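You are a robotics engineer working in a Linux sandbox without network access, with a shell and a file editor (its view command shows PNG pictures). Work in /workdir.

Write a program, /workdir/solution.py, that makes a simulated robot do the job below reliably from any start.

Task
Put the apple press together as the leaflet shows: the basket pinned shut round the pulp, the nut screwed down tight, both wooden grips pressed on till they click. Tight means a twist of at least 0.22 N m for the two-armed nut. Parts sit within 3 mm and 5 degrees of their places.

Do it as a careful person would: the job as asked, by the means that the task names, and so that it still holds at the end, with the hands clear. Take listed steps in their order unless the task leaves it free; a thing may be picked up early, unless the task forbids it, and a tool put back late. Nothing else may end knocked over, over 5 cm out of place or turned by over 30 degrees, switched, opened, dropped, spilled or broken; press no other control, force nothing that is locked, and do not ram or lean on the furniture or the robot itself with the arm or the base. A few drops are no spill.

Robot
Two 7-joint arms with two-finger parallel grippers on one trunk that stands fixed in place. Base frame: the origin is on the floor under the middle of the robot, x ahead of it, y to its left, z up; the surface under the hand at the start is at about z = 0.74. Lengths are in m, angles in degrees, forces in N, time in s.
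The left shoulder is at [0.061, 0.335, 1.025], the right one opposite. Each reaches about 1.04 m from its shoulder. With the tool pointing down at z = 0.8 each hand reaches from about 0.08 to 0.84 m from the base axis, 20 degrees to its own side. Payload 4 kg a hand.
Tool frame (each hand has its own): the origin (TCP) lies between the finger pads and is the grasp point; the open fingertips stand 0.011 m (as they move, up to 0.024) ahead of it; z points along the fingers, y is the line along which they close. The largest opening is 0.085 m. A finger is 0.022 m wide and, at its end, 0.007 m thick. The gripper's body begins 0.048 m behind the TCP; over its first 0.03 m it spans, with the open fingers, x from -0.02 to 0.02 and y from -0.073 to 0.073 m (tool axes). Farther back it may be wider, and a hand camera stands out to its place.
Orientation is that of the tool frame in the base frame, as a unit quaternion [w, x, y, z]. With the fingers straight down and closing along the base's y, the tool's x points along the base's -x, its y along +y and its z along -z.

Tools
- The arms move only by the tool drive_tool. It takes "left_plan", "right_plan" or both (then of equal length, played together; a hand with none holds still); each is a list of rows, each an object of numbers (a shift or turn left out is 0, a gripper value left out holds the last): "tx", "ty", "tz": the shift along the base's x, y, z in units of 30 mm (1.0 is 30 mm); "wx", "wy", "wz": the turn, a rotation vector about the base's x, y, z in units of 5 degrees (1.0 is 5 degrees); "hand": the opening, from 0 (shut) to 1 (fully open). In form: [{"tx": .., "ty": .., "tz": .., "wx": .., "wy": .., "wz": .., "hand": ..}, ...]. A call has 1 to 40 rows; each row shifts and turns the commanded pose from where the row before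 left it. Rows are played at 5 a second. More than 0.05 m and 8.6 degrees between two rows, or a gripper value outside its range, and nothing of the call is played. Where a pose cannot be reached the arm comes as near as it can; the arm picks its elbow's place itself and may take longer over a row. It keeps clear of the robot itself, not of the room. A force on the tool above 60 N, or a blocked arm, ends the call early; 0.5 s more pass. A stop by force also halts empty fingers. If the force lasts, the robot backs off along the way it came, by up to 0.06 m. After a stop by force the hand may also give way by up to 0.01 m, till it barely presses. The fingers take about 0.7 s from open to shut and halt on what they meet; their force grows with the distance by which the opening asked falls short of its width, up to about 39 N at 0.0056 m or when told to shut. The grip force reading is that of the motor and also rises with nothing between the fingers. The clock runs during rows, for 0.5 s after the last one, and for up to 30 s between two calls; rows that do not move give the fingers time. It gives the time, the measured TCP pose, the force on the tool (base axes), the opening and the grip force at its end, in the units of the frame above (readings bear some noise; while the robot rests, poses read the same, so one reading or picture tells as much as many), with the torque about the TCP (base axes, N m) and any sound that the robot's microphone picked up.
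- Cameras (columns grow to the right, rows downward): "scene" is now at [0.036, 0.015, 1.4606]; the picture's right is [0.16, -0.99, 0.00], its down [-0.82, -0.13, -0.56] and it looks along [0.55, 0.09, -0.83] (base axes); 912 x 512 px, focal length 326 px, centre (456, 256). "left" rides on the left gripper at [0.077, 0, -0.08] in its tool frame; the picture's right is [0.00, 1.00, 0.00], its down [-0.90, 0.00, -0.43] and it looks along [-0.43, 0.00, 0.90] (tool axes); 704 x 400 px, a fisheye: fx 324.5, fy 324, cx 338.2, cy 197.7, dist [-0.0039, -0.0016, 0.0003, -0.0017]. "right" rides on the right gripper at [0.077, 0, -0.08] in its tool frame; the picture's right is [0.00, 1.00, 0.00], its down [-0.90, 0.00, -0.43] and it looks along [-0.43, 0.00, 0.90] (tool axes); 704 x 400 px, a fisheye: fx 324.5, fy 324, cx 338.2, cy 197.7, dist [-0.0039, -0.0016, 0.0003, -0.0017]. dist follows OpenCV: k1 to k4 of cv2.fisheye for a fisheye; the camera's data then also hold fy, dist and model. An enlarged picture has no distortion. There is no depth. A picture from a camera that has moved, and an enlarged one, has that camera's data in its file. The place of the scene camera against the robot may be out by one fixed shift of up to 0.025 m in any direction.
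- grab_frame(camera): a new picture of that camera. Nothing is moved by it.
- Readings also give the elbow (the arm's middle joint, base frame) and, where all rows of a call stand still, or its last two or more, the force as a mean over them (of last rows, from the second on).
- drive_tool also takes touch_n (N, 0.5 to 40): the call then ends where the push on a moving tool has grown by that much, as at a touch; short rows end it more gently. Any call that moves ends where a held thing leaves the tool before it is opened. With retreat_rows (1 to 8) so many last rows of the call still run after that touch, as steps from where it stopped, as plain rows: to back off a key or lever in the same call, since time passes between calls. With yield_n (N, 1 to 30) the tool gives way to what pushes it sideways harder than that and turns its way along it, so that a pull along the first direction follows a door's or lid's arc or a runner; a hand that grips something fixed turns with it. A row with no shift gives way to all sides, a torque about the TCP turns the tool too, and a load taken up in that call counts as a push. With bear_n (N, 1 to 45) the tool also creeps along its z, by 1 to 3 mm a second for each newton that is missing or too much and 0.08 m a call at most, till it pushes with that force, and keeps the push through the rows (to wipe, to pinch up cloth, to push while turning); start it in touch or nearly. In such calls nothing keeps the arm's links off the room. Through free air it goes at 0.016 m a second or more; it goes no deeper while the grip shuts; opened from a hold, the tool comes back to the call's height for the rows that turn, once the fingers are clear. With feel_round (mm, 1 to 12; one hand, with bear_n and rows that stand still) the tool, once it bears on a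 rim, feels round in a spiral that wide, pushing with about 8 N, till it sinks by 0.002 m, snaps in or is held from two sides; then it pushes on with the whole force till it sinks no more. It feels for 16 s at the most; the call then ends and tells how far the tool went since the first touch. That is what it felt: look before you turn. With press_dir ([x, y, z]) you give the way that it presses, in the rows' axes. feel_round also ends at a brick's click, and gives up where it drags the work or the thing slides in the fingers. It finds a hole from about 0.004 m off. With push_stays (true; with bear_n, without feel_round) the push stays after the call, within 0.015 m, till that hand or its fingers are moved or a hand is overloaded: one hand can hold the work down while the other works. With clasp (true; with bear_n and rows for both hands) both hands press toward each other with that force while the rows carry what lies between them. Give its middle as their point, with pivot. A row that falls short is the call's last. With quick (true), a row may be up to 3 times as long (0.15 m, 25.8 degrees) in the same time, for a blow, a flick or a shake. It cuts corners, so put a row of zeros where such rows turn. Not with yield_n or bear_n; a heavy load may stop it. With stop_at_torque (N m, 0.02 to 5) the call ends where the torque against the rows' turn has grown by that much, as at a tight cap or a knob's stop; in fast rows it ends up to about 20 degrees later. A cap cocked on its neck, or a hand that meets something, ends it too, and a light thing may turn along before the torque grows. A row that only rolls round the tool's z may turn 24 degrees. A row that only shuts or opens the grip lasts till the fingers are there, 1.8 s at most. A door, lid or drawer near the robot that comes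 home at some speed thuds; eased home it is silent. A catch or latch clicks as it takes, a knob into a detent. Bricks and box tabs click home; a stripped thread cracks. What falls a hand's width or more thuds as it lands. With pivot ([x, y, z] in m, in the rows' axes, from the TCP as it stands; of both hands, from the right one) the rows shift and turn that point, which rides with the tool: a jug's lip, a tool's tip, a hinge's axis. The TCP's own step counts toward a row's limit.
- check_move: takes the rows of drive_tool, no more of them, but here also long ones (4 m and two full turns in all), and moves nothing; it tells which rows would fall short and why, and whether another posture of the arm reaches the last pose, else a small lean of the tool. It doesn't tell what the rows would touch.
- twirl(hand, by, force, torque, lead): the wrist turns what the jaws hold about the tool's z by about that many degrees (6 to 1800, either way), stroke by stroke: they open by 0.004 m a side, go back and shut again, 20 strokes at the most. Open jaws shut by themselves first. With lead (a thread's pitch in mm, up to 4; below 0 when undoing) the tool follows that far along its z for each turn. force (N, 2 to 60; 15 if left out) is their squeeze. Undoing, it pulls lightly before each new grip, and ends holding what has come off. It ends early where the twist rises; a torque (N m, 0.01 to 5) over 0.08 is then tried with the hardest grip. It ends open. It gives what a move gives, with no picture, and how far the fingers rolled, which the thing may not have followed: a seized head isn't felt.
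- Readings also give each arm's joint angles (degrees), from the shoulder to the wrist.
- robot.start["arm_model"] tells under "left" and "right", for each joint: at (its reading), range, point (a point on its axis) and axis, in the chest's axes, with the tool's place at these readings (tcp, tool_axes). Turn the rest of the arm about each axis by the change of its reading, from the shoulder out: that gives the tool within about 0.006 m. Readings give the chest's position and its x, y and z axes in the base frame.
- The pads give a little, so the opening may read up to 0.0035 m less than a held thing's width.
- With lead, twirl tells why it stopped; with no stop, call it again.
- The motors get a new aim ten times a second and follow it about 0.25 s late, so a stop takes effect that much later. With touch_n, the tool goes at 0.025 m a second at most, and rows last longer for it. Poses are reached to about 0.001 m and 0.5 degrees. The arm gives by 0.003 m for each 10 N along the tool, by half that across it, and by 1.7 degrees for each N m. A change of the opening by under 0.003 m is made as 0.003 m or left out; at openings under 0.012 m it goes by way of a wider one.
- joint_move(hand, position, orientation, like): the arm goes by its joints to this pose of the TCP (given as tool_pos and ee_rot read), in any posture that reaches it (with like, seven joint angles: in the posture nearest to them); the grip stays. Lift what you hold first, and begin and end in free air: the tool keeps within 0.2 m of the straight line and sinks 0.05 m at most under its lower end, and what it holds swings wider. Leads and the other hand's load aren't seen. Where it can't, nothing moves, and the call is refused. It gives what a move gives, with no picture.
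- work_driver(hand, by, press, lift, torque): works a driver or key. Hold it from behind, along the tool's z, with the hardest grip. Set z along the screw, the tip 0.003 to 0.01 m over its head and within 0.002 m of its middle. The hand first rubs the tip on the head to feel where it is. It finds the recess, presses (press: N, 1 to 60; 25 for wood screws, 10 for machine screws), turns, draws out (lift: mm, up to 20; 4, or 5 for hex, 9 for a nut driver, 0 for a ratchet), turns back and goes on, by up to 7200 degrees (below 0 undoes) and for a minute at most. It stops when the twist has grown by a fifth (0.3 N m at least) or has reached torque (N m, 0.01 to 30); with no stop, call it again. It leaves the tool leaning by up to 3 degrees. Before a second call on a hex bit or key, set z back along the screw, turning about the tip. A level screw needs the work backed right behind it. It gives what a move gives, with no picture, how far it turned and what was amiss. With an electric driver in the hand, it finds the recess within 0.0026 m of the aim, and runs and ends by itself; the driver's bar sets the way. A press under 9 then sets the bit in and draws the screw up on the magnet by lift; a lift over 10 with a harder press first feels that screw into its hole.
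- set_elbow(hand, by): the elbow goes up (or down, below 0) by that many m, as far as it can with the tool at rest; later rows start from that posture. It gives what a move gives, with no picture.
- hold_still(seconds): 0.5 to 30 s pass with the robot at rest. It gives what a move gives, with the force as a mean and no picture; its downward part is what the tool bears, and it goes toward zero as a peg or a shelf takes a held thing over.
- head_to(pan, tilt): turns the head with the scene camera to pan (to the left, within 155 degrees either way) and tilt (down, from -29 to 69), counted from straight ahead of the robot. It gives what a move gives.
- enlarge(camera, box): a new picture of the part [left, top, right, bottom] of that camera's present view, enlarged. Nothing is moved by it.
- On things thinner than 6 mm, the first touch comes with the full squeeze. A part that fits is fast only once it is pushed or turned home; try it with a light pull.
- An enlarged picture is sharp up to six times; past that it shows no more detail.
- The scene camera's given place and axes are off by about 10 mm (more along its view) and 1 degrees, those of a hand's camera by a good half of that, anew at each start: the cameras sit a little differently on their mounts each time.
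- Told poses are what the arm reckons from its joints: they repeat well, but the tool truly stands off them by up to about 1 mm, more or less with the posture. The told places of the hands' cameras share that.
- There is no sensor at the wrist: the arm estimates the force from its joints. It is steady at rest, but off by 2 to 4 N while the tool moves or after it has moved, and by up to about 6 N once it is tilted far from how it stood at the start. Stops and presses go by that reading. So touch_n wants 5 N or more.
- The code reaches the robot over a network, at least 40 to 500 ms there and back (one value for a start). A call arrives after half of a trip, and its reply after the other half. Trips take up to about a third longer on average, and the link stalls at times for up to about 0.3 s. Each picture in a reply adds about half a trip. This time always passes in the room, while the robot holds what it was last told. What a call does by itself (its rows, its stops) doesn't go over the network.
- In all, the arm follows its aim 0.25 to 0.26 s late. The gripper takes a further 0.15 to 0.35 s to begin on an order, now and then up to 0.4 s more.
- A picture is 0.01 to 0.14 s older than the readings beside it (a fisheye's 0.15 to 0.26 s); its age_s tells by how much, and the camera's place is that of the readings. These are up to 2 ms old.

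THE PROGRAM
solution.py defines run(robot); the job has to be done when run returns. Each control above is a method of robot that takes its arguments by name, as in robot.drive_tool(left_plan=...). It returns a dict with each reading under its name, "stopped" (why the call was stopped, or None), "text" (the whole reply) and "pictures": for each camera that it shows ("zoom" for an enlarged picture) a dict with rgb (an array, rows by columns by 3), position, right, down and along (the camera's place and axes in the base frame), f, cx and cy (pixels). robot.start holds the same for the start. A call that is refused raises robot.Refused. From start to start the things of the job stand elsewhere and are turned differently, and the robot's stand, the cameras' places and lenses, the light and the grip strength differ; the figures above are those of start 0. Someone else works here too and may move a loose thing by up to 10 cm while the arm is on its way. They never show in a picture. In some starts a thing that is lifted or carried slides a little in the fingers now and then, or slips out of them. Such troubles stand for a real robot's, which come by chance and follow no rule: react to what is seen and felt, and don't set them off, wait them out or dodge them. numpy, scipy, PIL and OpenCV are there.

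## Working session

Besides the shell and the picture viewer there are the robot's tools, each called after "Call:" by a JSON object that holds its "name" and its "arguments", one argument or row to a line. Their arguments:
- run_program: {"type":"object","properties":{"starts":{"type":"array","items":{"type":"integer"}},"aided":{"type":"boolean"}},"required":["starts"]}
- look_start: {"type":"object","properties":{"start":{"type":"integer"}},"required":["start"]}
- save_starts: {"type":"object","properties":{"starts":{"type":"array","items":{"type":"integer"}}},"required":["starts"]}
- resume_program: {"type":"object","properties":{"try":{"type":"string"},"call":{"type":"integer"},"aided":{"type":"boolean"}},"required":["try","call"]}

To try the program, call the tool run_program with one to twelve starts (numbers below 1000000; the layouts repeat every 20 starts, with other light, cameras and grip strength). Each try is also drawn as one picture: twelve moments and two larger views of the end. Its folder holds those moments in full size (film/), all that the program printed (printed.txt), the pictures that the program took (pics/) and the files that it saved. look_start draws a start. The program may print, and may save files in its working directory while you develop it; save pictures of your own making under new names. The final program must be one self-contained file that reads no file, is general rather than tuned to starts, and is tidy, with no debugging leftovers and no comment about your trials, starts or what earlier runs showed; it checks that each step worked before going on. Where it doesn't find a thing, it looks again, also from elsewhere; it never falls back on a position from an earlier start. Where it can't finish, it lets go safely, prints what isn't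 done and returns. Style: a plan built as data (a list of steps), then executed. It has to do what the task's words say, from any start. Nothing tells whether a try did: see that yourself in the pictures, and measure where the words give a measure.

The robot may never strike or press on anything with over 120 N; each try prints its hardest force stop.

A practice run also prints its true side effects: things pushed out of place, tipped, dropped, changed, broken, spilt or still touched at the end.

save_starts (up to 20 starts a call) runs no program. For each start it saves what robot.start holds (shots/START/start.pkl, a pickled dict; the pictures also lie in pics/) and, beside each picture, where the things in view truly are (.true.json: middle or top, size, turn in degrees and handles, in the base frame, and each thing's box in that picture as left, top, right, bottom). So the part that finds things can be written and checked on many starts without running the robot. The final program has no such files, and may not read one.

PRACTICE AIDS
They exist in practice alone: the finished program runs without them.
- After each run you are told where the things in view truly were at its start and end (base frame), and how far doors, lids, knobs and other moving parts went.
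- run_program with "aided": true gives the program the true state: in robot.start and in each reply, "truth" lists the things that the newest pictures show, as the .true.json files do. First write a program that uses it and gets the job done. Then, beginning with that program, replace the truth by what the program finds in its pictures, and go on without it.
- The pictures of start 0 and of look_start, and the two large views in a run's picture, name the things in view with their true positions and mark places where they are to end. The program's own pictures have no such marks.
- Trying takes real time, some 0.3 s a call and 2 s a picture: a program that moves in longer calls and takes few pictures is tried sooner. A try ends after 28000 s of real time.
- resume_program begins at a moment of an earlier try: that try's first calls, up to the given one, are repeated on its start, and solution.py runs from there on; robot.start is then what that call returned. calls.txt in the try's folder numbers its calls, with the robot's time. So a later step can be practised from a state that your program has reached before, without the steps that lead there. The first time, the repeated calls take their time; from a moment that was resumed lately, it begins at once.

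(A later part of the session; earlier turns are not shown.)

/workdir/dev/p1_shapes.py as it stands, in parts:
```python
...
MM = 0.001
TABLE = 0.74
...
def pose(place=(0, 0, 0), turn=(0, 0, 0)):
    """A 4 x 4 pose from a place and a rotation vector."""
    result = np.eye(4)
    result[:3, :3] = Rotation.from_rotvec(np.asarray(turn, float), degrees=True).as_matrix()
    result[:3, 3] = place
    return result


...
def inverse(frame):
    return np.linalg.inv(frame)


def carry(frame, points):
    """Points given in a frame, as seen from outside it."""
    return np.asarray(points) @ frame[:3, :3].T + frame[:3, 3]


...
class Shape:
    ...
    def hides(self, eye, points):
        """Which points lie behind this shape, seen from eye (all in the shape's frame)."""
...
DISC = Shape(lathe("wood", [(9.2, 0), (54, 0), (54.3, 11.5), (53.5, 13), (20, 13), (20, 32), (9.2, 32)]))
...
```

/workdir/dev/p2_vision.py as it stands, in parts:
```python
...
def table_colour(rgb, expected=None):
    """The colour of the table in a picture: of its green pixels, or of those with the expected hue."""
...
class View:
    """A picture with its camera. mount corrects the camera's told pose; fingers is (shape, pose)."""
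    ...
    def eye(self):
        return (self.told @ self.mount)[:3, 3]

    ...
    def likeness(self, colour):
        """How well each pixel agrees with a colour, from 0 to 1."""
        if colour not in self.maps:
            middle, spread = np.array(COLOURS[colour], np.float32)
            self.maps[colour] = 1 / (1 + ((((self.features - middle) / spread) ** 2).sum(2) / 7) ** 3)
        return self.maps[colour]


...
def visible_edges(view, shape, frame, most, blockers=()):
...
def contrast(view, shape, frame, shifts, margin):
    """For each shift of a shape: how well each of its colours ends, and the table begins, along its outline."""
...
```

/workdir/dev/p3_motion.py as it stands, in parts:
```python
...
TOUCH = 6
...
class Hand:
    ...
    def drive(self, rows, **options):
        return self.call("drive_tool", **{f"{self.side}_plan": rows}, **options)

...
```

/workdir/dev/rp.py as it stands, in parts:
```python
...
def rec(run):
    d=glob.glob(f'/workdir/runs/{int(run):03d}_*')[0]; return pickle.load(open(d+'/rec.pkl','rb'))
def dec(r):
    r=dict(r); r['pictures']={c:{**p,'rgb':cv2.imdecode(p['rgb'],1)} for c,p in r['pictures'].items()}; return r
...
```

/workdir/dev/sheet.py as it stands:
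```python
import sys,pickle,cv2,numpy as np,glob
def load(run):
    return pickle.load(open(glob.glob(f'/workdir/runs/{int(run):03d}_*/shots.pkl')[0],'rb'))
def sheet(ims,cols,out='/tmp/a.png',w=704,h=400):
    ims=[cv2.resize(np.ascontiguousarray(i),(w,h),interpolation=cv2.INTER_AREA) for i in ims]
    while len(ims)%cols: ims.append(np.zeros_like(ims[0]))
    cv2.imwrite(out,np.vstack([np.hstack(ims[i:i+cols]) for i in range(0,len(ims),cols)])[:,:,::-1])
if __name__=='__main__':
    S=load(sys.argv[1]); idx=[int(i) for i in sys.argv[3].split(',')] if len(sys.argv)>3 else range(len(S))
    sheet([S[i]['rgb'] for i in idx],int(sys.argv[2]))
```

```bash
cd /workdir; for s in 2 3 4 5; do echo == $s; head -60 runs/012_start$s/log.txt | cut -c1-200; done
```

```text
== 2
   0.0 STEP find the pan 0
   6.2     #1 drive r [ 359.3 -418.8 1101.2] yaw 164.8 lean 0.3 F [-0.7, -0.6, -1.2] w 0.0851 j7 1.4  
  11.9     #2 drive l [ 451.1  126.7 1083.5] yaw 151.8 lean 14.1 F [-0.1, 0.2, 3.1] w 0.0851 j7 -1.0  
  11.9 cand pan 0.78 [429.8  92.2] False
  11.9   fit #4 PAN q 0.63 [427.6  96.1 741.2] yaw -155.1 tilt 0.0 d [0.8 3.9 1.2] | true-err [-3.3 -5.4  1.2] yaw -0.1 truetilt 0
  11.9 confirm pan 0.89 0.63
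  11.9 STEP calibrate right 0
  18.3     #5 drive l [ 359.1  498.8 1099.4] yaw -160.2 lean 0.4 F [-1.2, 0.8, 1.5] w 0.0851 j7 11.0  
  22.9     #6 drive r [409.9 127.8 995.6] yaw 119.7 lean 25.3 F [0.0, 0.2, -0.1] w 0.0851 j7 -128.5  
  27.4     #8 drive r [ 420.6   95.5 1010.4] yaw -170.5 lean 0.2 F [-0.6, 0.0, 1.1] w 0.0851 j7 -58.5  
  32.3     #10 drive r [ 427.6   60.8 1035.5] yaw -90.3 lean 24.8 F [0.4, 0.3, -0.4] w 0.0851 j7 17.7  
  36.9     #12 drive r [ 433.7   92.7 1009.7] yaw -20.3 lean 0.3 F [-0.7, 1.2, 0.5] w 0.0851 j7 80.4  
  36.9   fit #13 PAN q 0.81 [431.4 101.4 739.8] yaw -155.0 tilt 0.0 d [ 3.8  5.3 -0.2] | true-err [ 0.5 -0.1 -0.2] yaw 0.0 truetilt 0
  36.9 mount right 0.81 [-0.52 -3.7   6.57] [ 0.09  0.14 -0.4 ]
  36.9 STEP calibrate left 0
  44.2     #14 drive r [ 359.8 -419.7 1100.3] yaw 164.9 lean 0.3 F [-1.3, 0.8, -0.1] w 0.0851 j7 -3.2  
  50.4     #15 drive l [460.  124.2 993.9] yaw 38.0 lean 25.2 F [0.0, 2.8, 2.3] w 0.0851 j7 121.6  
  54.9     #17 drive l [ 429.1  108.8 1010. ] yaw 107.7 lean 0.1 F [-0.4, 0.8, 1.6] w 0.0851 j7 39.1  
  59.8     #19 drive l [ 395.5   96.6 1035.3] yaw -172.3 lean 24.7 F [0.3, -0.3, 1.2] w 0.0851 j7 -70.5  
  64.2     #21 drive l [ 430.5   94.  1009.3] yaw -102.2 lean 0.2 F [-0.6, 0.1, 2.7] w 0.0851 j7 -105.5  
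  64.2   fit #22 PAN q 0.76 [432.4 101.6 739.7] yaw -155.1 tilt 0.0 d [ 1.   0.1 -0.3] | true-err [ 1.5  0.  -0.3] yaw -0.1 truetilt 0
  64.2 mount left 0.76 [-1.56  0.19  0.32] [ 0.29 -0.79 -0.16]
  64.2 STEP find the parts 0
  70.1     #23 drive l [ 608.6  119.5 1084.8] yaw 158.7 lean 14.0 F [-1.5, -1.0, 1.8] w 0.0851 j7 -1.3  
  70.1 cand leaflet 0.4 [738. 113.] False
  70.1   fit #25 LEAFLET q 0.41 [739.4 125.5 740. ] yaw -1.5 tilt 0.0 d [1.4 2.5 0. ] | true-err [0.4 0.5 0. ] yaw -0.5 truetilt 0
  70.1 confirm leaflet 0.44 0.41
  70.1 cand leaflet 0.28 [790. 295.] False
  70.1   fit #26 LEAFLET q 0.21 [802.1 302.5 740. ] yaw -23.5 tilt 0.0 d [ 2.1  2.5 -0. ] | true-err [ 63.1 177.5  -0. ] yaw -22.5 truetilt 0
  70.1 confirm leaflet 0.14 0.21
  70.1 cand leaflet 0.25 [582. -82.] False
  70.1   fit #27 LEAFLET q 0.16 [581.9 -72.4 740. ] yaw -40.9 tilt 0.0 d [-0.1 -0.4  0. ] | true-err [-157.1 -197.4    0. ] yaw -39.9 truetilt 0
  70.1 confirm leaflet 0.23 0.16
  70.1 cand leaflet 0.22 [777. -82.] False
  70.1   fit #28 LEAFLET q 0.25 [768.7 -67.3 740. ] yaw 31.0 tilt 0.0 d [-3.3  4.7 -0. ] | true-err [  29.7 -192.3   -0. ] yaw 32.0 truetilt 0
  70.1 confirm leaflet 0.24 0.25
  70.1 cand leaflet 0.22 [465.  61.] True
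  77.7     #29 drive l [ 297.1  265.5 1083.4] yaw 163.3 lean 14.0 F [-1.7, 0.4, 2.2] w 0.0851 j7 4.4  
  77.7 cand leaflet 0.23 [298. 107.] False
  77.7   fit #31 LEAFLET q 0.16 [296.5 120.  740. ] yaw 5.0 tilt 0.0 d [-1.5  8.  -0. ] 
  77.7 confirm leaflet 0.18 0.16
  77.7 cand leaflet 0.21 [402. 250.] False
  82.7     #32 drive l [ 359.5  499.7 1100.2] yaw -159.9 lean 0.5 F [1.8, 0.6, 1.7] w 0.0851 j7 11.6  
  86.1     #33 drive r [ 310.6  -88.  1083.4] yaw -135.2 lean 13.8 F [0.3, 0.5, -0.9] w 0.0851 j7 39.1  
  86.1 cand leaflet 0.24 [285.  41.] False
  86.1   fit #35 LEAFLET q 0.38 [287.5  41.8 740. ] yaw 0.2 tilt 0.0 d [2.5 5.8 0. ] 
  86.1 confirm leaflet 0.17 0.38
  86.1 cand leaflet 0.22 [441. -50.] True
  86.1 cand leaflet 0.2 [480. 145.] False
  91.3     #36 drive r [ 565.3 -322.3 1082.4] yaw -178.6 lean 14.0 F [0.1, 2.9, -1.2] w 0.0851 j7 34.7  
  91.3 cand leaflet 0.26 [ 542. -164.] False
  91.3   fit #38 LEAFLET q 0.23 [ 551.2 -167.7  740. ] yaw -32.8 tilt 0.0 d [-0.8  1.3  0. ] 
  91.3 confirm leaflet 0.17 0.23
  91.3 cand leaflet 0.25 [ 776. -190.] False
  91.3   fit #39 LEAFLET q 0.19 [ 784.1 -204.9  740. ] yaw 15.6 tilt 0.0 d [-1.9 -4.9 -0. ] 
  91.3 confirm leaflet 0.17 0.19
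  91.3 cand leaflet 0.22 [ 464. -307.] False
  91.3   fit #40 LEAFLET q 0.25 [ 468.6 -296.1  740. ] yaw -2.3 tilt 0.0 d [-0.4  5.9 -0. ] 
  91.3 confirm leaflet 0.14 0.25
  91.3 cand leaflet 0.21 [ 516. -463.] False
== 3
   0.0 STEP find the pan 0
   6.1     #1 drive r [ 360.8 -420.8 1100.5] yaw 164.8 lean 0.1 F [-0.8, 1.1, -1.6] w 0.0853 j7 1.5  
  11.6     #2 drive l [ 452.4  126.9 1082.7] yaw 151.9 lean 14.2 F [-1.3, 1.2, 0.1] w 0.0853 j7 -2.0  
  11.6 cand pan 0.72 [546.8  92.2] False
  11.6   fit #4 PAN q 0.73 [548.9  94.3 745.8] yaw 163.7 tilt 0.0 d [-3.9  2.1  5.8] | true-err [-0.7 -3.1  5.8] yaw -0.3 truetilt 0
  11.6 confirm pan 0.99 0.73
  11.6 STEP calibrate right 0
  17.3     #5 drive l [ 359.3  500.1 1100.9] yaw -160.0 lean 0.3 F [-1.7, 0.7, -0.9] w 0.0853 j7 10.8  
  22.0     #6 drive r [ 525.6   96.8 1000.7] yaw 114.3 lean 23.2 F [-0.8, 0.6, 0.4] w 0.0853 j7 -110.7  ['right hand out of reach, approached as far as the arm can: row 17 (row 17: joint 6 at its end 
  23.0     #7 drive r [ 526.3   98.4 1000.9] yaw 114.3 lean 23.6 F [-0.4, 1.3, -1.0] w 0.0853 j7 -109.2  ['right hand out of reach, approached as far as the arm can: row 1 (row 1: joint 6 at its end (
  27.2     #9 drive r [ 541.3   93.  1010.2] yaw -178.7 lean 0.1 F [-1.0, 1.1, -0.7] w 0.0853 j7 -48.3  
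  31.9     #11 drive r [ 544.1   59.9 1035.3] yaw -98.7 lean 24.8 F [-2.4, 1.4, -1.8] w 0.0853 j7 29.0  
  36.2     #13 drive r [ 554.2   90.7 1009.8] yaw -28.6 lean 0.2 F [-1.7, 0.6, -0.4] w 0.0853 j7 98.6  
  36.2   fit #14 PAN q 0.79 [549.2  97.  739.5] yaw 163.6 tilt 0.0 d [ 0.2  2.7 -0.5] | true-err [-0.4 -0.4 -0.5] yaw -0.4 truetilt 0
  36.2 mount right 0.79 [ 1.35  0.9  -9.36] [ 0.1   0.36 -0.02]
  36.2 STEP calibrate left 0
  43.0     #15 drive r [ 361.4 -419.3 1100.2] yaw 165.2 lean 0.4 F [-2.2, 2.0, -0.7] w 0.0853 j7 2.0  
  48.9     #16 drive l [575.6 122.4 994.7] yaw 43.9 lean 25.2 F [-0.8, 2.7, 0.5] w 0.0853 j7 114.4  
  53.1     #18 drive l [ 547.2  102.9 1010.9] yaw 114.1 lean 0.3 F [0.3, 1.9, -0.5] w 0.0853 j7 38.3  
  57.7     #20 drive l [ 513.4   89.1 1034.9] yaw -166.1 lean 24.8 F [-0.5, 0.6, 1.5] w 0.0853 j7 -59.0  
  61.9     #22 drive l [ 548.4   90.4 1009.1] yaw -96.2 lean 0.4 F [-0.8, 1.0, 2.1] w 0.0853 j7 -100.3  
  61.9   fit #23 PAN q 0.79 [548.5  96.5 740. ] yaw 163.6 tilt 0.0 d [-0.6 -0.5 -0. ] | true-err [-1.1 -0.9 -0. ] yaw -0.4 truetilt 0
  61.9 mount left 0.79 [ 1.12 -2.15  5.98] [-0.3  -0.44  0.02]
  61.9 STEP find the parts 0
  67.3     #24 drive l [ 608.6  120.4 1084. ] yaw 158.9 lean 14.4 F [-0.5, 1.6, 1.6] w 0.0853 j7 1.4  
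  67.3 cand leaflet 0.42 [829.  61.] False
  67.3   fit #26 LEAFLET q 0.65 [835.6  68.  740. ] yaw -3.8 tilt 0.0 d [1.6 7.  0. ] | true-err [-1.4 -1.   0. ] yaw 0.2 truetilt 0
  67.3 confirm leaflet 0.48 0.65
  72.1     #27 drive l [ 444.6  392.  1084.2] yaw -171.7 lean 13.8 F [-1.4, 1.4, 1.1] w 0.0853 j7 2.0  
  72.1 cand black-eyed half 0.78 [489.6 337.6] False
  72.1   fit #29 BLACK_HALF q 0.83 [487.9 339.7 739.8] yaw -0.6 tilt 0.0 d [ 0.3  0.1 -0.2] | true-err [-1.1 -0.8 -0.2] yaw 0.4 truetilt 0
  72.1 confirm black-eyed half 0.97 0.83
  72.1 cand red-eyed half 0.44 [380.4 270. ] False
  72.1   fit #30 RED_HALF q 0.86 [378.2 272.3 739.9] yaw 177.1 tilt 0.0 d [ 1.8  2.3 -0.1] | true-err [-1.8 -0.3 -0.1] yaw 0.1 truetilt 0
  72.1 confirm red-eyed half 0.65 0.86
  72.1 cand disc 0.49 [643. 361.] False
  72.1   fit #31 DISC q 0.17 [651.9 360.2 740. ] yaw 1.2 tilt 0.0 d [ 1.4 -3.3 -0. ] | true-err [ 31.9 463.2  -0. ] yaw 110.2 truetilt 0
  72.1 confirm disc 0.16 0.17
  72.1 cand disc 0.44 [532.5 315.5] True
  72.1 cand disc 0.4 [513.  380.5] False
  72.1   fit #32 DISC q 0.08 [525.5 367.7 740. ] yaw 0.1 tilt 0.0 d [ 0.  -0.3 -0. ] | true-err [-94.5 470.7  -0. ] yaw 109.1 truetilt 0
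  72.1 confirm disc 0.29 0.08
  72.1 cand first holder 0.71 [411.6 478. ] False
  72.1   fit #33 HOLDER q 0.99 [410.8 478.  739.8] yaw 36.5 tilt 0.0 d [-2.8 -0.  -0.2] | true-err [-1.2 -0.  -0.2] yaw 89.5 truetilt 0
  72.1 confirm first holder 0.95 0.99
  72.1 cand second holder 0.71 [411.6 478. ] True
  72.1 cand second holder 0.62 [624.8 368.8] False
  72.1   fit #34 HOLDER q 1.00 [625.3 365.6 739.7] yaw 5.1 tilt 0.0 d [-1.5  0.8 -0.3] | true-err [-1.7 -0.4 -0.3] yaw 90.1 truetilt 0
  72.1 confirm second holder 0.98 1.0
  72.1 cand first pin 0.34 [412.25 478.  ] False
  72.1   fit #35 PIN q 1.00 [410.8 477.8 744. ] yaw -4.9 tilt 0.0 d [ 1.  -1.4 -0. ] | true-err [-1.2 -0.2 -0. ] yaw 48.1 truetilt 0
  72.1 confirm first pin 0.38 1.0
  72.1 cand second pin 0.34 [412.25 478.  ] True
  72.1 cand second pin 0.29 [376.5  227.75] False
  72.1   fit #36 PIN q 0.31 [374.4 225.4 744. ] yaw 0.0 tilt 0.0 d [ 2.9  2.6 -0. ] | true-err [ -37.6 -252.6   -0. ] yaw 53.0 truetilt 0
  72.1 confirm second pin 0.25 0.31
  72.1 cand second pin 0.28 [623.5 367.5] False
  72.1   fit #37 PIN q 0.98 [625.3 365.5 744. ] yaw -1.9 tilt 0.0 d [-1.9 -0.8 -0. ] | true-err [-1.7 -0.5 -0. ] yaw 83.1 truetilt 0
  72.1 confirm second pin 0.35 0.98
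  72.1 cand nut 0.22 [371.3 341.5] True
== 4
   0.0 STEP find the pan 0
   6.0     #1 drive r [ 360.5 -418.8 1099.8] yaw 165.1 lean 0.2 F [1.2, 1.0, -0.2] w 0.0851 j7 1.8  
  11.2     #2 drive l [ 450.3  126.6 1084. ] yaw 151.7 lean 13.8 F [-1.2, 2.1, -1.3] w 0.0851 j7 -1.5  
  11.2 cand pan 0.71 [531.2  92.2] False
  11.2   fit #4 PAN q 0.77 [531.9  88.8 745.5] yaw 160.9 tilt 0.0 d [ 0.7 -3.4  5.5] | true-err [ 2.5 -5.   5.5] yaw -0.1 truetilt 0
  11.2 confirm pan 0.99 0.77
  11.2 STEP calibrate right 0
  16.0     #5 drive l [ 360.4  499.2 1100.6] yaw -160.0 lean 0.4 F [-0.9, -0.1, -1.2] w 0.0851 j7 10.5  
  20.4     #6 drive r [513.9 107.1 997.4] yaw 113.4 lean 24.2 F [-0.4, -0.9, -1.2] w 0.0851 j7 -112.1  ['right hand out of reach, approached as far as the arm can: row 17 (row 17: joint 6 at its end (
  21.1     #7 drive r [513.9 107.5 997.2] yaw 113.2 lean 24.4 F [-0.2, -0.3, -1.5] w 0.0851 j7 -113.1  ['right hand out of reach, approached as far as the arm can: row 1 (row 1: joint 6 at its end (1 
  24.8     #9 drive r [ 524.8   88.1 1010.3] yaw -177.9 lean 0.4 F [0.0, 0.6, 0.6] w 0.0851 j7 -48.2  
  28.8     #11 drive r [ 526.4   53.3 1036.3] yaw -98.1 lean 25.1 F [0.5, -1.5, -0.6] w 0.0851 j7 29.5  
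  32.5     #13 drive r [ 538.4   85.4 1009. ] yaw -27.9 lean 0.4 F [-0.4, -0.5, 0.6] w 0.0851 j7 95.6  
  32.5   fit #14 PAN q 0.80 [529.8  91.8 739.5] yaw 161.0 tilt 0.0 d [-2.1  3.  -0.5] | true-err [ 0.4 -1.9 -0.5] yaw 0.0 truetilt 0
  32.5 mount right 0.8 [  5.07   4.13 -16.48] [-0.18 -0.54  0.01]
  32.5 STEP calibrate left 0
  38.7     #15 drive r [ 360.5 -420.4 1099.4] yaw 164.7 lean 0.3 F [-0.6, -0.3, -1.1] w 0.0851 j7 1.2  
  44.3     #16 drive l [556.1 115.6 994.9] yaw 42.8 lean 24.9 F [-1.1, 2.2, 0.4] w 0.0851 j7 114.9  
  48.0     #18 drive l [ 527.5   98.8 1011.1] yaw 112.6 lean 0.4 F [-1.3, 0.8, -0.1] w 0.0851 j7 38.7  
  52.0     #20 drive l [ 495.3   83.3 1034.4] yaw -167.7 lean 25.0 F [-0.5, 0.0, -0.5] w 0.0851 j7 -60.5  
  55.7     #22 drive l [ 528.7   84.3 1010.6] yaw -97.4 lean 0.3 F [-2.5, 0.1, 0.0] w 0.0851 j7 -100.1  
  55.7   fit #23 PAN q 0.77 [529.8  91.8 739.6] yaw 161.1 tilt 0.0 d [ 0.  -0.  -0.4] | true-err [ 0.5 -2.  -0.4] yaw 0.1 truetilt 0
  55.7 mount left 0.77 [-2.94  2.01  6.89] [ 0.02  0.18 -0.17]
  55.7 STEP find the parts 0
  60.4     #24 drive l [ 608.3  120.1 1084.3] yaw 158.6 lean 13.8 F [-2.0, 0.7, -1.1] w 0.0851 j7 1.4  
  60.4 cand leaflet 0.39 [829. 191.] False
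  60.4   fit #26 LEAFLET q 0.36 [829.5 172.6 740. ] yaw -0.0 tilt 0.0 d [ 5.5 -8.4  0. ] | true-err [ 1.5 14.6  0. ] yaw -0.0 truetilt 0
  60.4 confirm leaflet 0.48 0.36
  60.4 cand leaflet 0.27 [465. -30.] True
  64.2     #27 drive l [ 296.8  266.4 1082.7] yaw 163.7 lean 14.3 F [-1.0, -0.4, 0.1] w 0.0851 j7 -0.4  
  67.1     #29 drive l [ 359.8  500.2 1100.3] yaw -160.0 lean 0.2 F [-0.9, -0.3, 0.4] w 0.0851 j7 13.1  
  70.1     #30 drive r [ 309.6  -87.8 1083.6] yaw -135.2 lean 14.1 F [0.0, 0.4, -1.0] w 0.0851 j7 15.0  
  70.1 cand leaflet 0.22 [376.   2.] False
  70.1 cand leaflet 0.21 [259. 119.] False
  73.6     #32 drive r [ 565.1 -322.6 1083.6] yaw -178.7 lean 13.8 F [-0.1, -0.6, -0.5] w 0.0851 j7 -14.2  
  73.6 cand leaflet 0.27 [ 425. -138.] False
  73.6   fit #34 LEAFLET q 0.18 [ 420.3 -129.1  740. ] yaw -8.1 tilt 0.0 d [ 0.3 -1.1 -0. ] 
  73.6 confirm leaflet 0.15 0.18
  73.6 cand leaflet 0.22 [ 477. -476.] False
  73.6   fit #35 LEAFLET q 0.16 [ 490.3 -475.1  740. ] yaw -13.8 tilt 0.0 d [ 3.3  0.9 -0. ] 
  73.6 confirm leaflet 0.13 0.16
  73.6 cand leaflet 0.22 [ 607. -151.] False
  73.6 cand leaflet 0.21 [ 802. -216.] False
  77.3     #36 drive r [ 359.9 -419.5 1100. ] yaw 165.2 lean 0.4 F [0.7, 0.1, 0.1] w 0.0851 j7 1.5  
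  79.5     #37 drive l [ 567.2  483.9 1083.7] yaw -163.7 lean 14.1 F [-1.8, 0.0, -2.8] w 0.0851 j7 11.8  
  79.5 cand leaflet 0.26 [477. 565.] False
  79.5   fit #39 LEAFLET q 0.19 [490.6 560.9 740. ] yaw 4.8 tilt 0.0 d [ 3.6 -4.1 -0. ] 
  79.5 confirm leaflet 0.14 0.19
  79.5 cand leaflet 0.21 [607. 448.] False
  83.0     #40 drive l [ 312.8  491.7 1083.6] yaw -148.2 lean 14.1 F [-0.3, 0.3, -2.1] w 0.0851 j7 -12.3  
  85.2     #42 drive l [ 360.   500.6 1100.1] yaw -160.1 lean 0.3 F [-1.0, 0.2, -0.4] w 0.0851 j7 14.1  
  86.8     #43 drive r [ 324.9 -372.6 1083.3] yaw 172.1 lean 13.8 F [0.4, -0.3, 0.3] w 0.0851 j7 22.4  
  88.8     #45 drive r [ 360.5 -419.8 1100.4] yaw 164.9 lean 0.1 F [0.7, -0.2, 0.5] w 0.0851 j7 1.0  
  92.1     #46 drive l [ 450.9  127.2 1083.5] yaw 151.8 lean 13.8 F [-1.5, -0.3, -1.1] w 0.0851 j7 2.5  
  92.1 cand leaflet 0.35 [370. -43.] False
  92.1   fit #48 LEAFLET q 0.35 [368.6 -32.8 740. ] yaw 0.0 tilt 0.0 d [-6.4  0.2  0. ] 
  92.1 confirm leaflet 0.19 0.35
  95.5     #49 drive l [ 445.6  391.7 1083.2] yaw -171.3 lean 14.0 F [0.6, -0.1, -1.7] w 0.0851 j7 1.5  
  95.5 cand leaflet 0.26 [396. 569.] False
  95.5   fit #51 LEAFLET q 0.29 [402.8 572.2 739.9] yaw 0.1 tilt 0.0 d [-3.2 -1.8 -0.1] 
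== 5
   0.0 STEP find the pan 0
   6.1     #1 drive r [ 359.7 -419.4 1099.6] yaw 164.9 lean 0.3 F [1.3, 1.4, 0.0] w 0.0851 j7 1.0  
  11.4     #2 drive l [ 450.8  125.5 1084.5] yaw 151.5 lean 13.7 F [-0.6, 0.0, 0.0] w 0.0851 j7 -1.7  
  11.4 cand pan 0.72 [523.4  84.4] False
  11.4   fit #4 PAN q 0.70 [517.5  84.7 741.8] yaw -175.3 tilt 0.0 d [-2.9  0.3  1.8] | true-err [-3.5 -1.2  1.8] yaw 0.7 truetilt 0
  11.4 confirm pan 0.99 0.7
  11.4 STEP calibrate right 0
  16.9     #5 drive l [ 359.1  499.7 1099.8] yaw -160.1 lean 0.2 F [-1.5, 0.8, 1.0] w 0.0851 j7 11.0  
  24.3     #6 drive r [503.1 117.3 995.2] yaw 112.7 lean 25.0 F [-0.4, -0.8, 1.2] w 0.0851 j7 -111.7  
  28.2     #8 drive r [ 510.5   84.9 1009.6] yaw -177.4 lean 0.1 F [-0.3, 0.2, 1.0] w 0.0851 j7 -38.8  
  32.5     #10 drive r [ 513.9   49.  1035. ] yaw -97.5 lean 25.0 F [0.6, -2.9, 2.1] w 0.0851 j7 50.6  
  36.4     #12 drive r [ 523.2   81.1 1009.6] yaw -27.4 lean 0.1 F [1.1, 0.3, 1.4] w 0.0851 j7 101.8  
  36.4   fit #13 PAN q 0.81 [520.5  86.8 739.8] yaw -175.7 tilt 0.0 d [ 3.   2.  -0.2] | true-err [-0.6  0.8 -0.2] yaw 0.3 truetilt 0
  36.4 mount right 0.81 [-5.46  2.09 -1.17] [ 0.67  0.75 -0.13]
  36.4 STEP calibrate left 0
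  42.9     #14 drive r [ 359.5 -420.4 1099.8] yaw 165.1 lean 0.2 F [0.0, -0.2, 1.0] w 0.0851 j7 2.2  
  48.6     #15 drive l [548.  111.2 994. ] yaw 41.4 lean 25.3 F [-2.5, 1.1, 0.8] w 0.0851 j7 115.7  
  52.5     #17 drive l [ 518.1   93.7 1009.8] yaw 111.5 lean 0.2 F [-0.9, -0.4, 0.6] w 0.0851 j7 38.6  
  56.8     #19 drive l [ 485.6   79.5 1035. ] yaw -168.3 lean 24.7 F [0.0, 0.4, 0.1] w 0.0851 j7 -61.4  
  60.7     #21 drive l [ 519.5   79.7 1009.4] yaw -98.4 lean 0.1 F [-0.6, 0.0, 1.4] w 0.0851 j7 -100.4  
  60.7   fit #22 PAN q 0.77 [520.2  85.7 739.9] yaw -175.5 tilt 0.0 d [-0.3 -1.1 -0.1] | true-err [-0.9 -0.2 -0.1] yaw 0.5 truetilt 0
  60.7 mount left 0.77 [-0.73 -4.    1.35] [-0.14 -0.32  0.2 ]
  60.7 STEP find the parts 0
  65.8     #23 drive l [ 608.2  119.5 1084.9] yaw 158.4 lean 14.2 F [-0.3, -0.4, 2.0] w 0.0851 j7 1.3  
  65.8 cand leaflet 0.41 [803. 204.] False
  65.8   fit #25 LEAFLET q 0.38 [807.6 193.9 740.1] yaw -14.0 tilt 0.0 d [ 4.6 -5.1  0.1] | true-err [0.6 2.9 0.1] yaw 0.0 truetilt 0
  65.8 confirm leaflet 0.53 0.38
  65.8 cand leaflet 0.28 [465. -95.] False
  65.8   fit #26 LEAFLET q 0.21 [ 478.6 -106.7  740. ] yaw -8.9 tilt 0.0 d [ 3.6 -1.7 -0. ] | true-err [-328.4 -297.7   -0. ] yaw 5.1 truetilt 0
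  65.8 confirm leaflet 0.18 0.21
  65.8 cand leaflet 0.21 [660. -17.] False
  65.8 cand leaflet 0.2 [465. 113.] True
  70.5     #27 drive l [ 297.   265.7 1083.4] yaw 164.0 lean 14.0 F [-0.8, 0.0, 0.8] w 0.0851 j7 -0.4  
  70.5 cand leaflet 0.23 [285. 211.] False
  70.5   fit #29 LEAFLET q 0.29 [287.  210.5 740.1] yaw 0.8 tilt 0.0 d [-3.   4.5  0.1] 
  70.5 confirm leaflet 0.17 0.29
  74.2     #30 drive l [ 359.8  500.2 1100.5] yaw -160.2 lean 0.3 F [-2.0, 0.3, 1.8] w 0.0851 j7 13.3  
  77.3     #31 drive r [ 310.2  -89.7 1083.8] yaw -135.2 lean 14.1 F [-0.2, 0.0, 1.4] w 0.0851 j7 4.3  
  77.3 cand leaflet 0.26 [285.  28.] False
  77.3   fit #33 LEAFLET q 0.30 [279.9  36.4 740. ] yaw -0.1 tilt 0.0 d [-5.1  3.4 -0. ] 
  77.3 confirm leaflet 0.22 0.3
  77.3 cand leaflet 0.2 [ 181. -115.] False
  81.5     #34 drive r [ 564.6 -321.3 1083.9] yaw -178.6 lean 13.8 F [0.8, -1.1, 1.8] w 0.0851 j7 0.5  
  81.5 cand leaflet 0.25 [ 451. -125.] False
  81.5   fit #36 LEAFLET q 0.20 [ 452.2 -130.5  740. ] yaw 7.0 tilt 0.0 d [-3.8 -5.5 -0. ] 
  81.5 confirm leaflet 0.13 0.2
  81.5 cand leaflet 0.22 [ 815. -229.] False
  81.5 cand leaflet 0.22 [ 451. -346.] False
  81.5 cand leaflet 0.21 [ 607. -203.] False
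  85.2     #37 drive r [ 360.2 -420.2 1100.4] yaw 164.9 lean 0.3 F [0.6, -1.1, 0.9] w 0.0851 j7 1.7  
  87.5     #38 drive l [ 567.4  484.5 1083.4] yaw -163.8 lean 14.2 F [-1.2, 0.7, 1.0] w 0.0851 j7 11.2  
  87.5 cand leaflet 0.26 [763. 344.] False
  87.5   fit #40 LEAFLET q 0.23 [768.6 357.2 740. ] yaw 14.0 tilt 0.0 d [0.6 3.2 0. ] 
  87.5 confirm leaflet 0.09 0.23
  87.5 cand leaflet 0.25 [451. 643.] False
  87.5   fit #41 LEAFLET q 0.33 [440.9 642.2 740. ] yaw 0.1 tilt 0.0 d [-0.1 -5.8 -0. ] 
  87.5 confirm leaflet 0.13 0.33
  87.5 cand leaflet 0.22 [633. 500.] False
  91.8     #42 drive l [ 312.1  490.9 1083.4] yaw -148.2 lean 14.2 F [-1.7, 0.8, -0.2] w 0.0851 j7 -11.4  
  91.8 cand leaflet 0.23 [191. 702.] False
```

View /workdir/runs/012_start2/film.png

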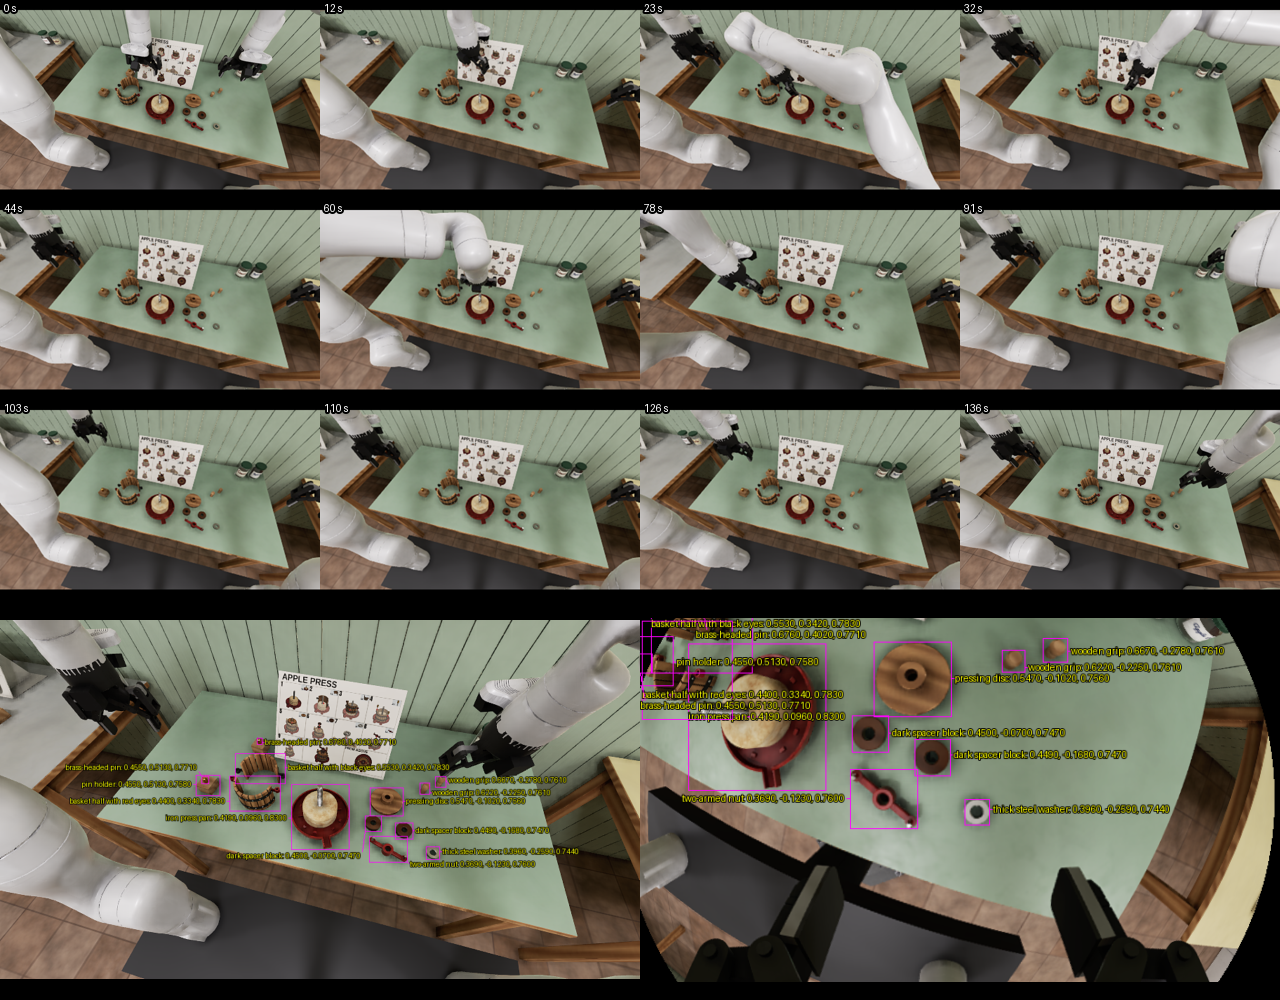

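```bash
cd /workdir; grep -n -i "disc" runs/012_start3/log.txt | cut -c1-200 | head -50; cat > dev/lg.sh <<'EOF'
# lg.sh RUN START [width]: log without plain moves
grep -v "^ *[0-9.]*     #[0-9]* drive.*j7 [-0-9.]*  *$" /workdir/runs/$(printf %03d $1)_start$2/log.txt | sed 's/np.float32//g; s/the force on the tool changed by as much as was asked.*/TOUCH/; s/stopped in row//; s/true-err/E/; s/truetilt/tt/' | cut -c1-${3:-200}
EOF
cd dev; python - <<'EOF'
s=open('rp.py').read()
s=s.replace("""    d=glob.glob(f'/workdir/runs/{int(run):03d}_*')[0]; return""","""    a,*b=str(run).split('.'); d=glob.glob(f'/workdir/runs/{int(a):03d}_start'+(b[0] if b else '*'))[0]; return""")
open('rp.py','w').write(s)
EOF
```

```text
36:  72.1 cand disc 0.49 [643. 361.] False
37:  72.1   fit #31 DISC q 0.17 [651.9 360.2 740. ] yaw 1.2 tilt 0.0 d [ 1.4 -3.3 -0. ] | true-err [ 31.9 463.2  -0. ] yaw 110.2 truetilt 0
38:  72.1 confirm disc 0.16 0.17
39:  72.1 cand disc 0.44 [532.5 315.5] True
40:  72.1 cand disc 0.4 [513.  380.5] False
41:  72.1   fit #32 DISC q 0.08 [525.5 367.7 740. ] yaw 0.1 tilt 0.0 d [ 0.  -0.3 -0. ] | true-err [-94.5 470.7  -0. ] yaw 109.1 truetilt 0
42:  72.1 confirm disc 0.29 0.08
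82:  97.4 cand disc 0.6 [486.5 -56.5] False
83:  97.4   fit #43 DISC q 0.08 [475.3 -42.5 740. ] yaw -0.1 tilt 0.0 d [-1.2  1.5 -0. ] | true-err [-144.7   60.5   -0. ] yaw 108.9 truetilt 0
84:  97.4 confirm disc 0.08 0.08
85:  97.4 cand disc 0.46 [ 402.  -108.5] False
86:  97.4   fit #44 DISC q 0.16 [ 406.4 -109.5  740. ] yaw 0.1 tilt 0.0 d [-3.1 -1.  -0. ] | true-err [-213.6   -6.5   -0. ] yaw 109.1 truetilt 0
87:  97.4 confirm disc 0.04 0.16
88:  97.4 cand disc 0.36 [ 564.5 -128. ] False
89:  97.4   fit #45 DISC q 0.11 [ 568.1 -136.   740. ] yaw 2.2 tilt 0.0 d [-1.4 -0.5 -0. ] | true-err [-51.9 -33.   -0. ] yaw 111.2 truetilt 0
90:  97.4 confirm disc 0.3 0.11
113: 113.5 cand disc 0.38 [484.5 -69. ] True
114: 113.5 cand disc 0.37 [575.5 -62.5] False
115: 113.5   fit #55 DISC q 0.11 [588.8 -57.9 740. ] yaw 0.5 tilt 0.0 d [ 0.8 -0.4 -0. ] | true-err [-31.2  45.1  -0. ] yaw 109.5 truetilt 0
116: 113.5 confirm disc 0.07 0.11
117: 113.5 cand disc 0.32 [458.5 301.5] False
118: 113.5   fit #56 DISC q 0.08 [455.4 299.1 740. ] yaw 1.2 tilt 0.0 d [ 1.9  2.6 -0. ] | true-err [-164.6  402.1   -0. ] yaw 110.2 truetilt 0
119: 113.5 confirm disc 0.07 0.08
121: 119.0 cand disc 0.44 [532. 315.] True
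122: 119.0 cand disc 0.42 [519. 380.] True
123: 119.0 cand disc 0.37 [311. 237.] False
124: 119.0   fit #59 DISC q 0.11 [309.4 251.2 740. ] yaw 2.9 tilt 0.0 d [ 0.9  1.7 -0. ] | true-err [-310.6  354.2   -0. ] yaw 111.9 truetilt 0
125: 119.0 confirm disc 0.07 0.11
128: 126.4 cand disc 0.84 [ 408.5 -108.5] True
129: 126.4 cand disc 0.71 [493. -63.] True
130: 126.4 cand disc 0.33 [ 532.  -225.5] False
131: 126.4   fit #63 DISC q 0.11 [ 533.6 -213.   740. ] yaw 0.9 tilt 0.0 d [-0.9  0.  -0. ] | true-err [ -86.4 -110.    -0. ] yaw 109.9 truetilt 0
132: 126.4 confirm disc 0.04 0.11
134: 131.2 cand disc 0.34 [ 561.5 -125. ] False
135: 131.2   fit #66 DISC q 0.09 [ 561.1 -119.8  740. ] yaw -0.7 tilt 0.0 d [-0.4  2.7  0. ] | true-err [-58.9 -16.8   0. ] yaw 108.3 truetilt 0
136: 131.2 confirm disc 0.08 0.09
137: 131.2 cand disc 0.32 [ 672.  -131.5] False
138: 131.2   fit #67 DISC q 0.14 [ 665.2 -135.   740. ] yaw -0.9 tilt 0.0 d [0.7 1.5 0. ] | true-err [ 45.2 -32.    0. ] yaw 108.1 truetilt 0
139: 131.2 confirm disc 0.06 0.14
140: 131.2 cand disc 0.32 [ 477. -177.] False
141: 131.2   fit #68 DISC q 0.05 [ 485.5 -187.6  740. ] yaw -0.7 tilt 0.0 d [-4.   1.9  0. ] | true-err [-134.5  -84.6    0. ] yaw 108.3 truetilt 0
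142: 131.2 confirm disc 0.06 0.05
145: 139.7 cand disc 0.49 [516.  298.5] True
146: 139.7 cand disc 0.36 [594.  337.5] False
147: 139.7   fit #72 DISC q 0.09 [596.5 338.2 740. ] yaw 1.0 tilt 0.0 d [-5.  -1.8  0. ] | true-err [-23.5 441.2   0. ] yaw 110.0 truetilt 0
148: 139.7 confirm disc 0.13 0.09
149: 139.7 cand disc 0.35 [438.  493.5] True
151: 144.2 cand disc 0.47 [535.5 357.5] True
152: 144.2 cand disc 0.4 [418.5 474.5] True
153: 144.2 cand disc 0.23 [373.  344.5] False
```

```bash
cd /workdir/dev; sed -n 76,112p ../runs/012_start3/log.txt | cut -c1-160; cat > t6.py <<'EOF'
from rp import *
st,R=rec('12.3')
ims=[]
for n in (28,42,65,82):
    name,k,r=R[n-1]; r=dec(r); p=r['pictures']['zoom']
    t0=table_colour(st['pictures'][k['camera']]['rgb']); t=table_colour(p['rgb'],t0); print(n,k,t0,t,table_colour(p['rgb']))
    v=View(p,np.eye(4),t)
    ims+= [p['rgb'], np.dstack([(v.likeness(c)*255).astype(np.uint8) for c in ('wood','table','brown')])]
sheet(ims,4,w=480,h=480)
EOF
rm -f /tmp/a.png; python t6.py
```

```text
  72.1 cand first grip 0.47 [605.3 349.3] True
  72.1 cand second grip 0.5 [390.8 481.9] True
  72.1 cand second grip 0.48 [414.2 497.5] True
  72.1 cand second grip 0.47 [605.3 349.3] True
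  94.8     #40 drive l [ 359.8  499.1 1100.1] yaw -159.9 lean 0.4 F [-0.7, 1.3, 1.3] w 0.0853 j7 11.7  
  97.4     #41 drive r [ 428.  -199.  1084.7] yaw -159.9 lean 14.1 F [-1.5, 1.1, -1.1] w 0.0853 j7 -1.4  
  97.4 cand disc 0.6 [486.5 -56.5] False
  97.4   fit #43 DISC q 0.08 [475.3 -42.5 740. ] yaw -0.1 tilt 0.0 d [-1.2  1.5 -0. ] | true-err [-144.7   60.5   -0. ] yaw 108.9 truetilt 0
  97.4 confirm disc 0.08 0.08
  97.4 cand disc 0.46 [ 402.  -108.5] False
  97.4   fit #44 DISC q 0.16 [ 406.4 -109.5  740. ] yaw 0.1 tilt 0.0 d [-3.1 -1.  -0. ] | true-err [-213.6   -6.5   -0. ] yaw 109.1 truetilt 0
  97.4 confirm disc 0.04 0.16
  97.4 cand disc 0.36 [ 564.5 -128. ] False
  97.4   fit #45 DISC q 0.11 [ 568.1 -136.   740. ] yaw 2.2 tilt 0.0 d [-1.4 -0.5 -0. ] | true-err [-51.9 -33.   -0. ] yaw 111.2 truetilt 0
  97.4 confirm disc 0.3 0.11
  97.4 cand nut 0.29 [ 327.9 -133.2] False
  97.4   fit #46 NUT q 0.69 [ 326.2 -135.1  739.9] yaw 87.0 tilt 0.0 d [-0.2 -1.9 -0.1] | true-err [-2.8 -1.1 -0.1] yaw -180.0 truetilt 0
  97.4 confirm nut 0.48 0.69
  97.4 cand first spacer 0.77 [487.8 -63. ] False
  97.4   fit #47 SPACER q 0.89 [487.5 -62.1 740. ] yaw -4.8 tilt 0.0 d [-0.3 -2.1  0. ] | true-err [-1.5 -0.1  0. ] yaw 67.2 truetilt 0
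  97.4 confirm first spacer 0.78 0.89
  97.4 cand second spacer 0.77 [487.8 -63. ] True
  97.4 cand second spacer 0.68 [ 402.  -105.9] False
  97.4   fit #48 SPACER q 0.94 [ 402.9 -107.7  740.1] yaw -1.0 tilt 0.0 d [ 0.9 -1.8  0.1] | true-err [-2.1 -0.7  0.1] yaw 67.0 truetilt 0
  97.4 confirm second spacer 0.71 0.94
  97.4 cand washer 0.88 [ 467.  -238.5] False
  97.4   fit #49 WASHER q 0.95 [ 468.  -239.8  739.9] yaw -1.1 tilt 0.0 d [-0.3 -0.1 -0.1] | true-err [-2.  -0.8 -0.1] yaw 55.9 truetilt 0
  97.4 confirm washer 0.9 0.95
  97.4 cand first grip 0.91 [ 491.7 -168.3] False
  97.4   fit #50 GRIP q 1.00 [ 490.  -167.8  739.9] yaw 0.1 tilt 0.0 d [-0.2  0.5 -0.1] | true-err [-2.  -0.8 -0.1] yaw 54.1 truetilt 0
  97.4 confirm first grip 1.0 1.0
  97.4 cand second grip 0.91 [ 491.7 -168.3] True
  97.4 cand second grip 0.9 [ 538.5 -207.3] False
  97.4   fit #51 GRIP q 0.88 [ 538.  -206.8  739.9] yaw 7.8 tilt 0.0 d [ 1.  -1.  -0.1] | true-err [-2.   0.2 -0.1] yaw 114.8 truetilt 0
  97.4 confirm second grip 0.98 0.88
 109.7     #52 drive r [ 360.2 -420.8 1099.8] yaw 164.8 lean 0.2 F [-0.4, 1.9, -0.5] w 0.0853 j7 1.8  
 113.5     #53 drive l [ 608.4  121.2 1082.7] yaw 158.9 lean 13.9 F [1.0, 1.3, -0.1] w 0.0853 j7 2.3  
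28 {'camera': 'left', 'box': [143, 0, 530, 387]} [116. 137. 117.] [125.   147.63 126.08] [130. 151. 132.]
42 {'camera': 'right', 'box': [143, 0, 530, 387]} [130. 162. 140.] [131.86 164.31 142.  ] [132. 164. 142.]
65 {'camera': 'right', 'box': [142, 0, 530, 387]} [130. 162. 140.] [126.   157.02 135.69] [126. 158. 137.]
82 {'camera': 'left', 'box': [142, 0, 530, 388]} [116. 137. 117.] [124.92 147.54 126.  ] [126. 148. 126.]
```

View /tmp/a.png

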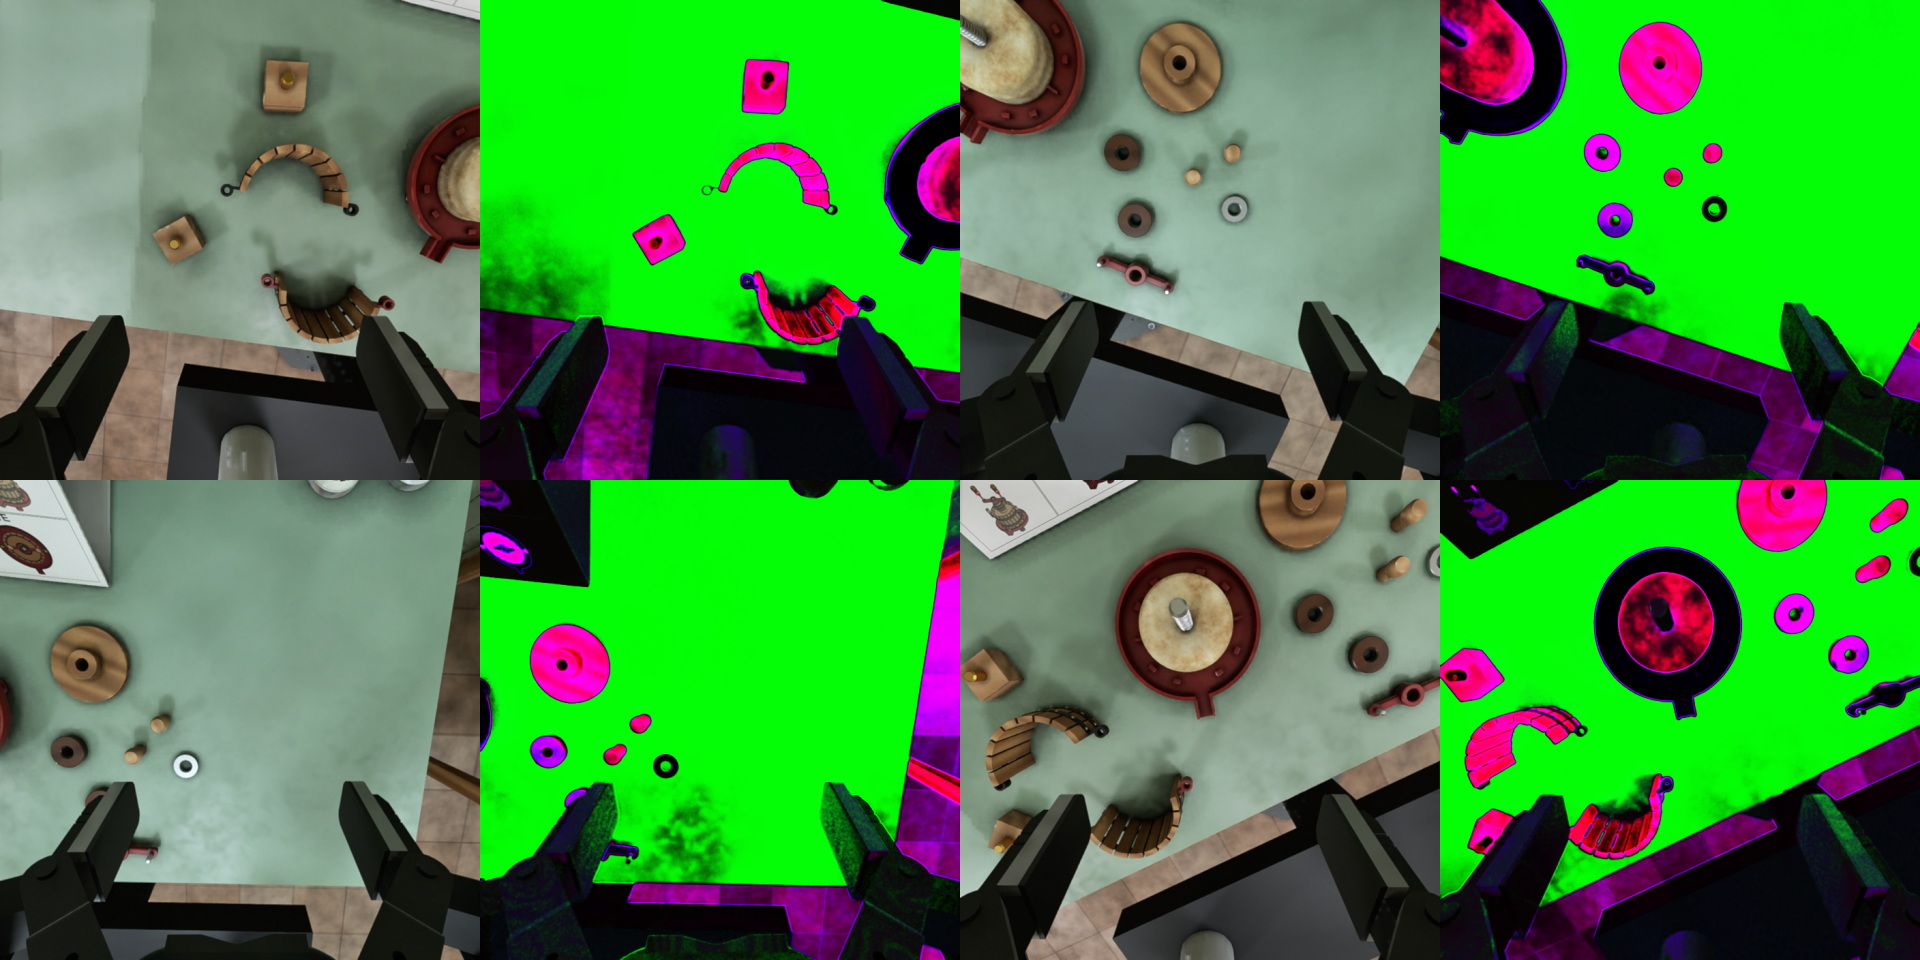

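```bash
cd /workdir/dev; cat > t6.py <<'EOF'
from rp import *
st,R=rec('12.3')
name,k,r=R[41]; r=dec(r); p=r['pictures']['zoom']
t0=table_colour(st['pictures'][k['camera']]['rgb']); t=table_colour(p['rgb'],t0)
v=View(p,pose((.00135,.0009,-.00936)),t)
for c in ((.48,-.18),(.62,-.103)):
    frame=pose((*c,TABLE)); shape=DISC; margin=5*MM
    edges = visible_edges(v, shape, frame, 300)
    eye = carry(inverse(frame), v.eye)
    inside, outside = (edges.points + side * margin * edges.outward for side in (-1, 1))
    a,b,c2=edges.rim , shape.hides(eye, 2 * inside - eye) , ~shape.hides(eye, 2 * outside - eye)
    rz=np.round(np.c_[np.hypot(*edges.points[:,:2].T),edges.points[:,2]]*1000)
    for u in np.unique(rz,axis=0):
        m=(rz==u).all(1); print(u,m.sum(),a[m].sum(),b[m].sum(),c2[m].sum())
    print(eye,contrast(v,shape,frame,np.array([[.62-c[0],-.103-c[1],0]]),margin))
EOF
python t6.py
```

```text
[9. 0.] 30 30 30 30
[20. 32.] 30 30 30 0
[53. 13.] 89 0 89 89
[54. 12.] 88 88 88 88
[-0.   -0.    0.45] [0.09]
[9. 0.] 9 9 9 7
[ 9. 32.] 28 15 28 6
[20. 13.] 11 1 11 0
[20. 14.] 2 2 2 0
[20. 18.] 2 2 2 0
[20. 22.] 2 2 2 0
[20. 25.] 2 2 2 0
[20. 29.] 2 2 2 0
[20. 32.] 25 14 25 0
[53. 13.] 68 0 68 68
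[54.  0.] 32 32 32 32
[54.  1.] 2 2 2 2
[54.  5.] 2 2 2 2
[54.  9.] 2 2 2 2
[54. 12.] 57 57 57 57
[-0.14 -0.08  0.45] [0.8]
```

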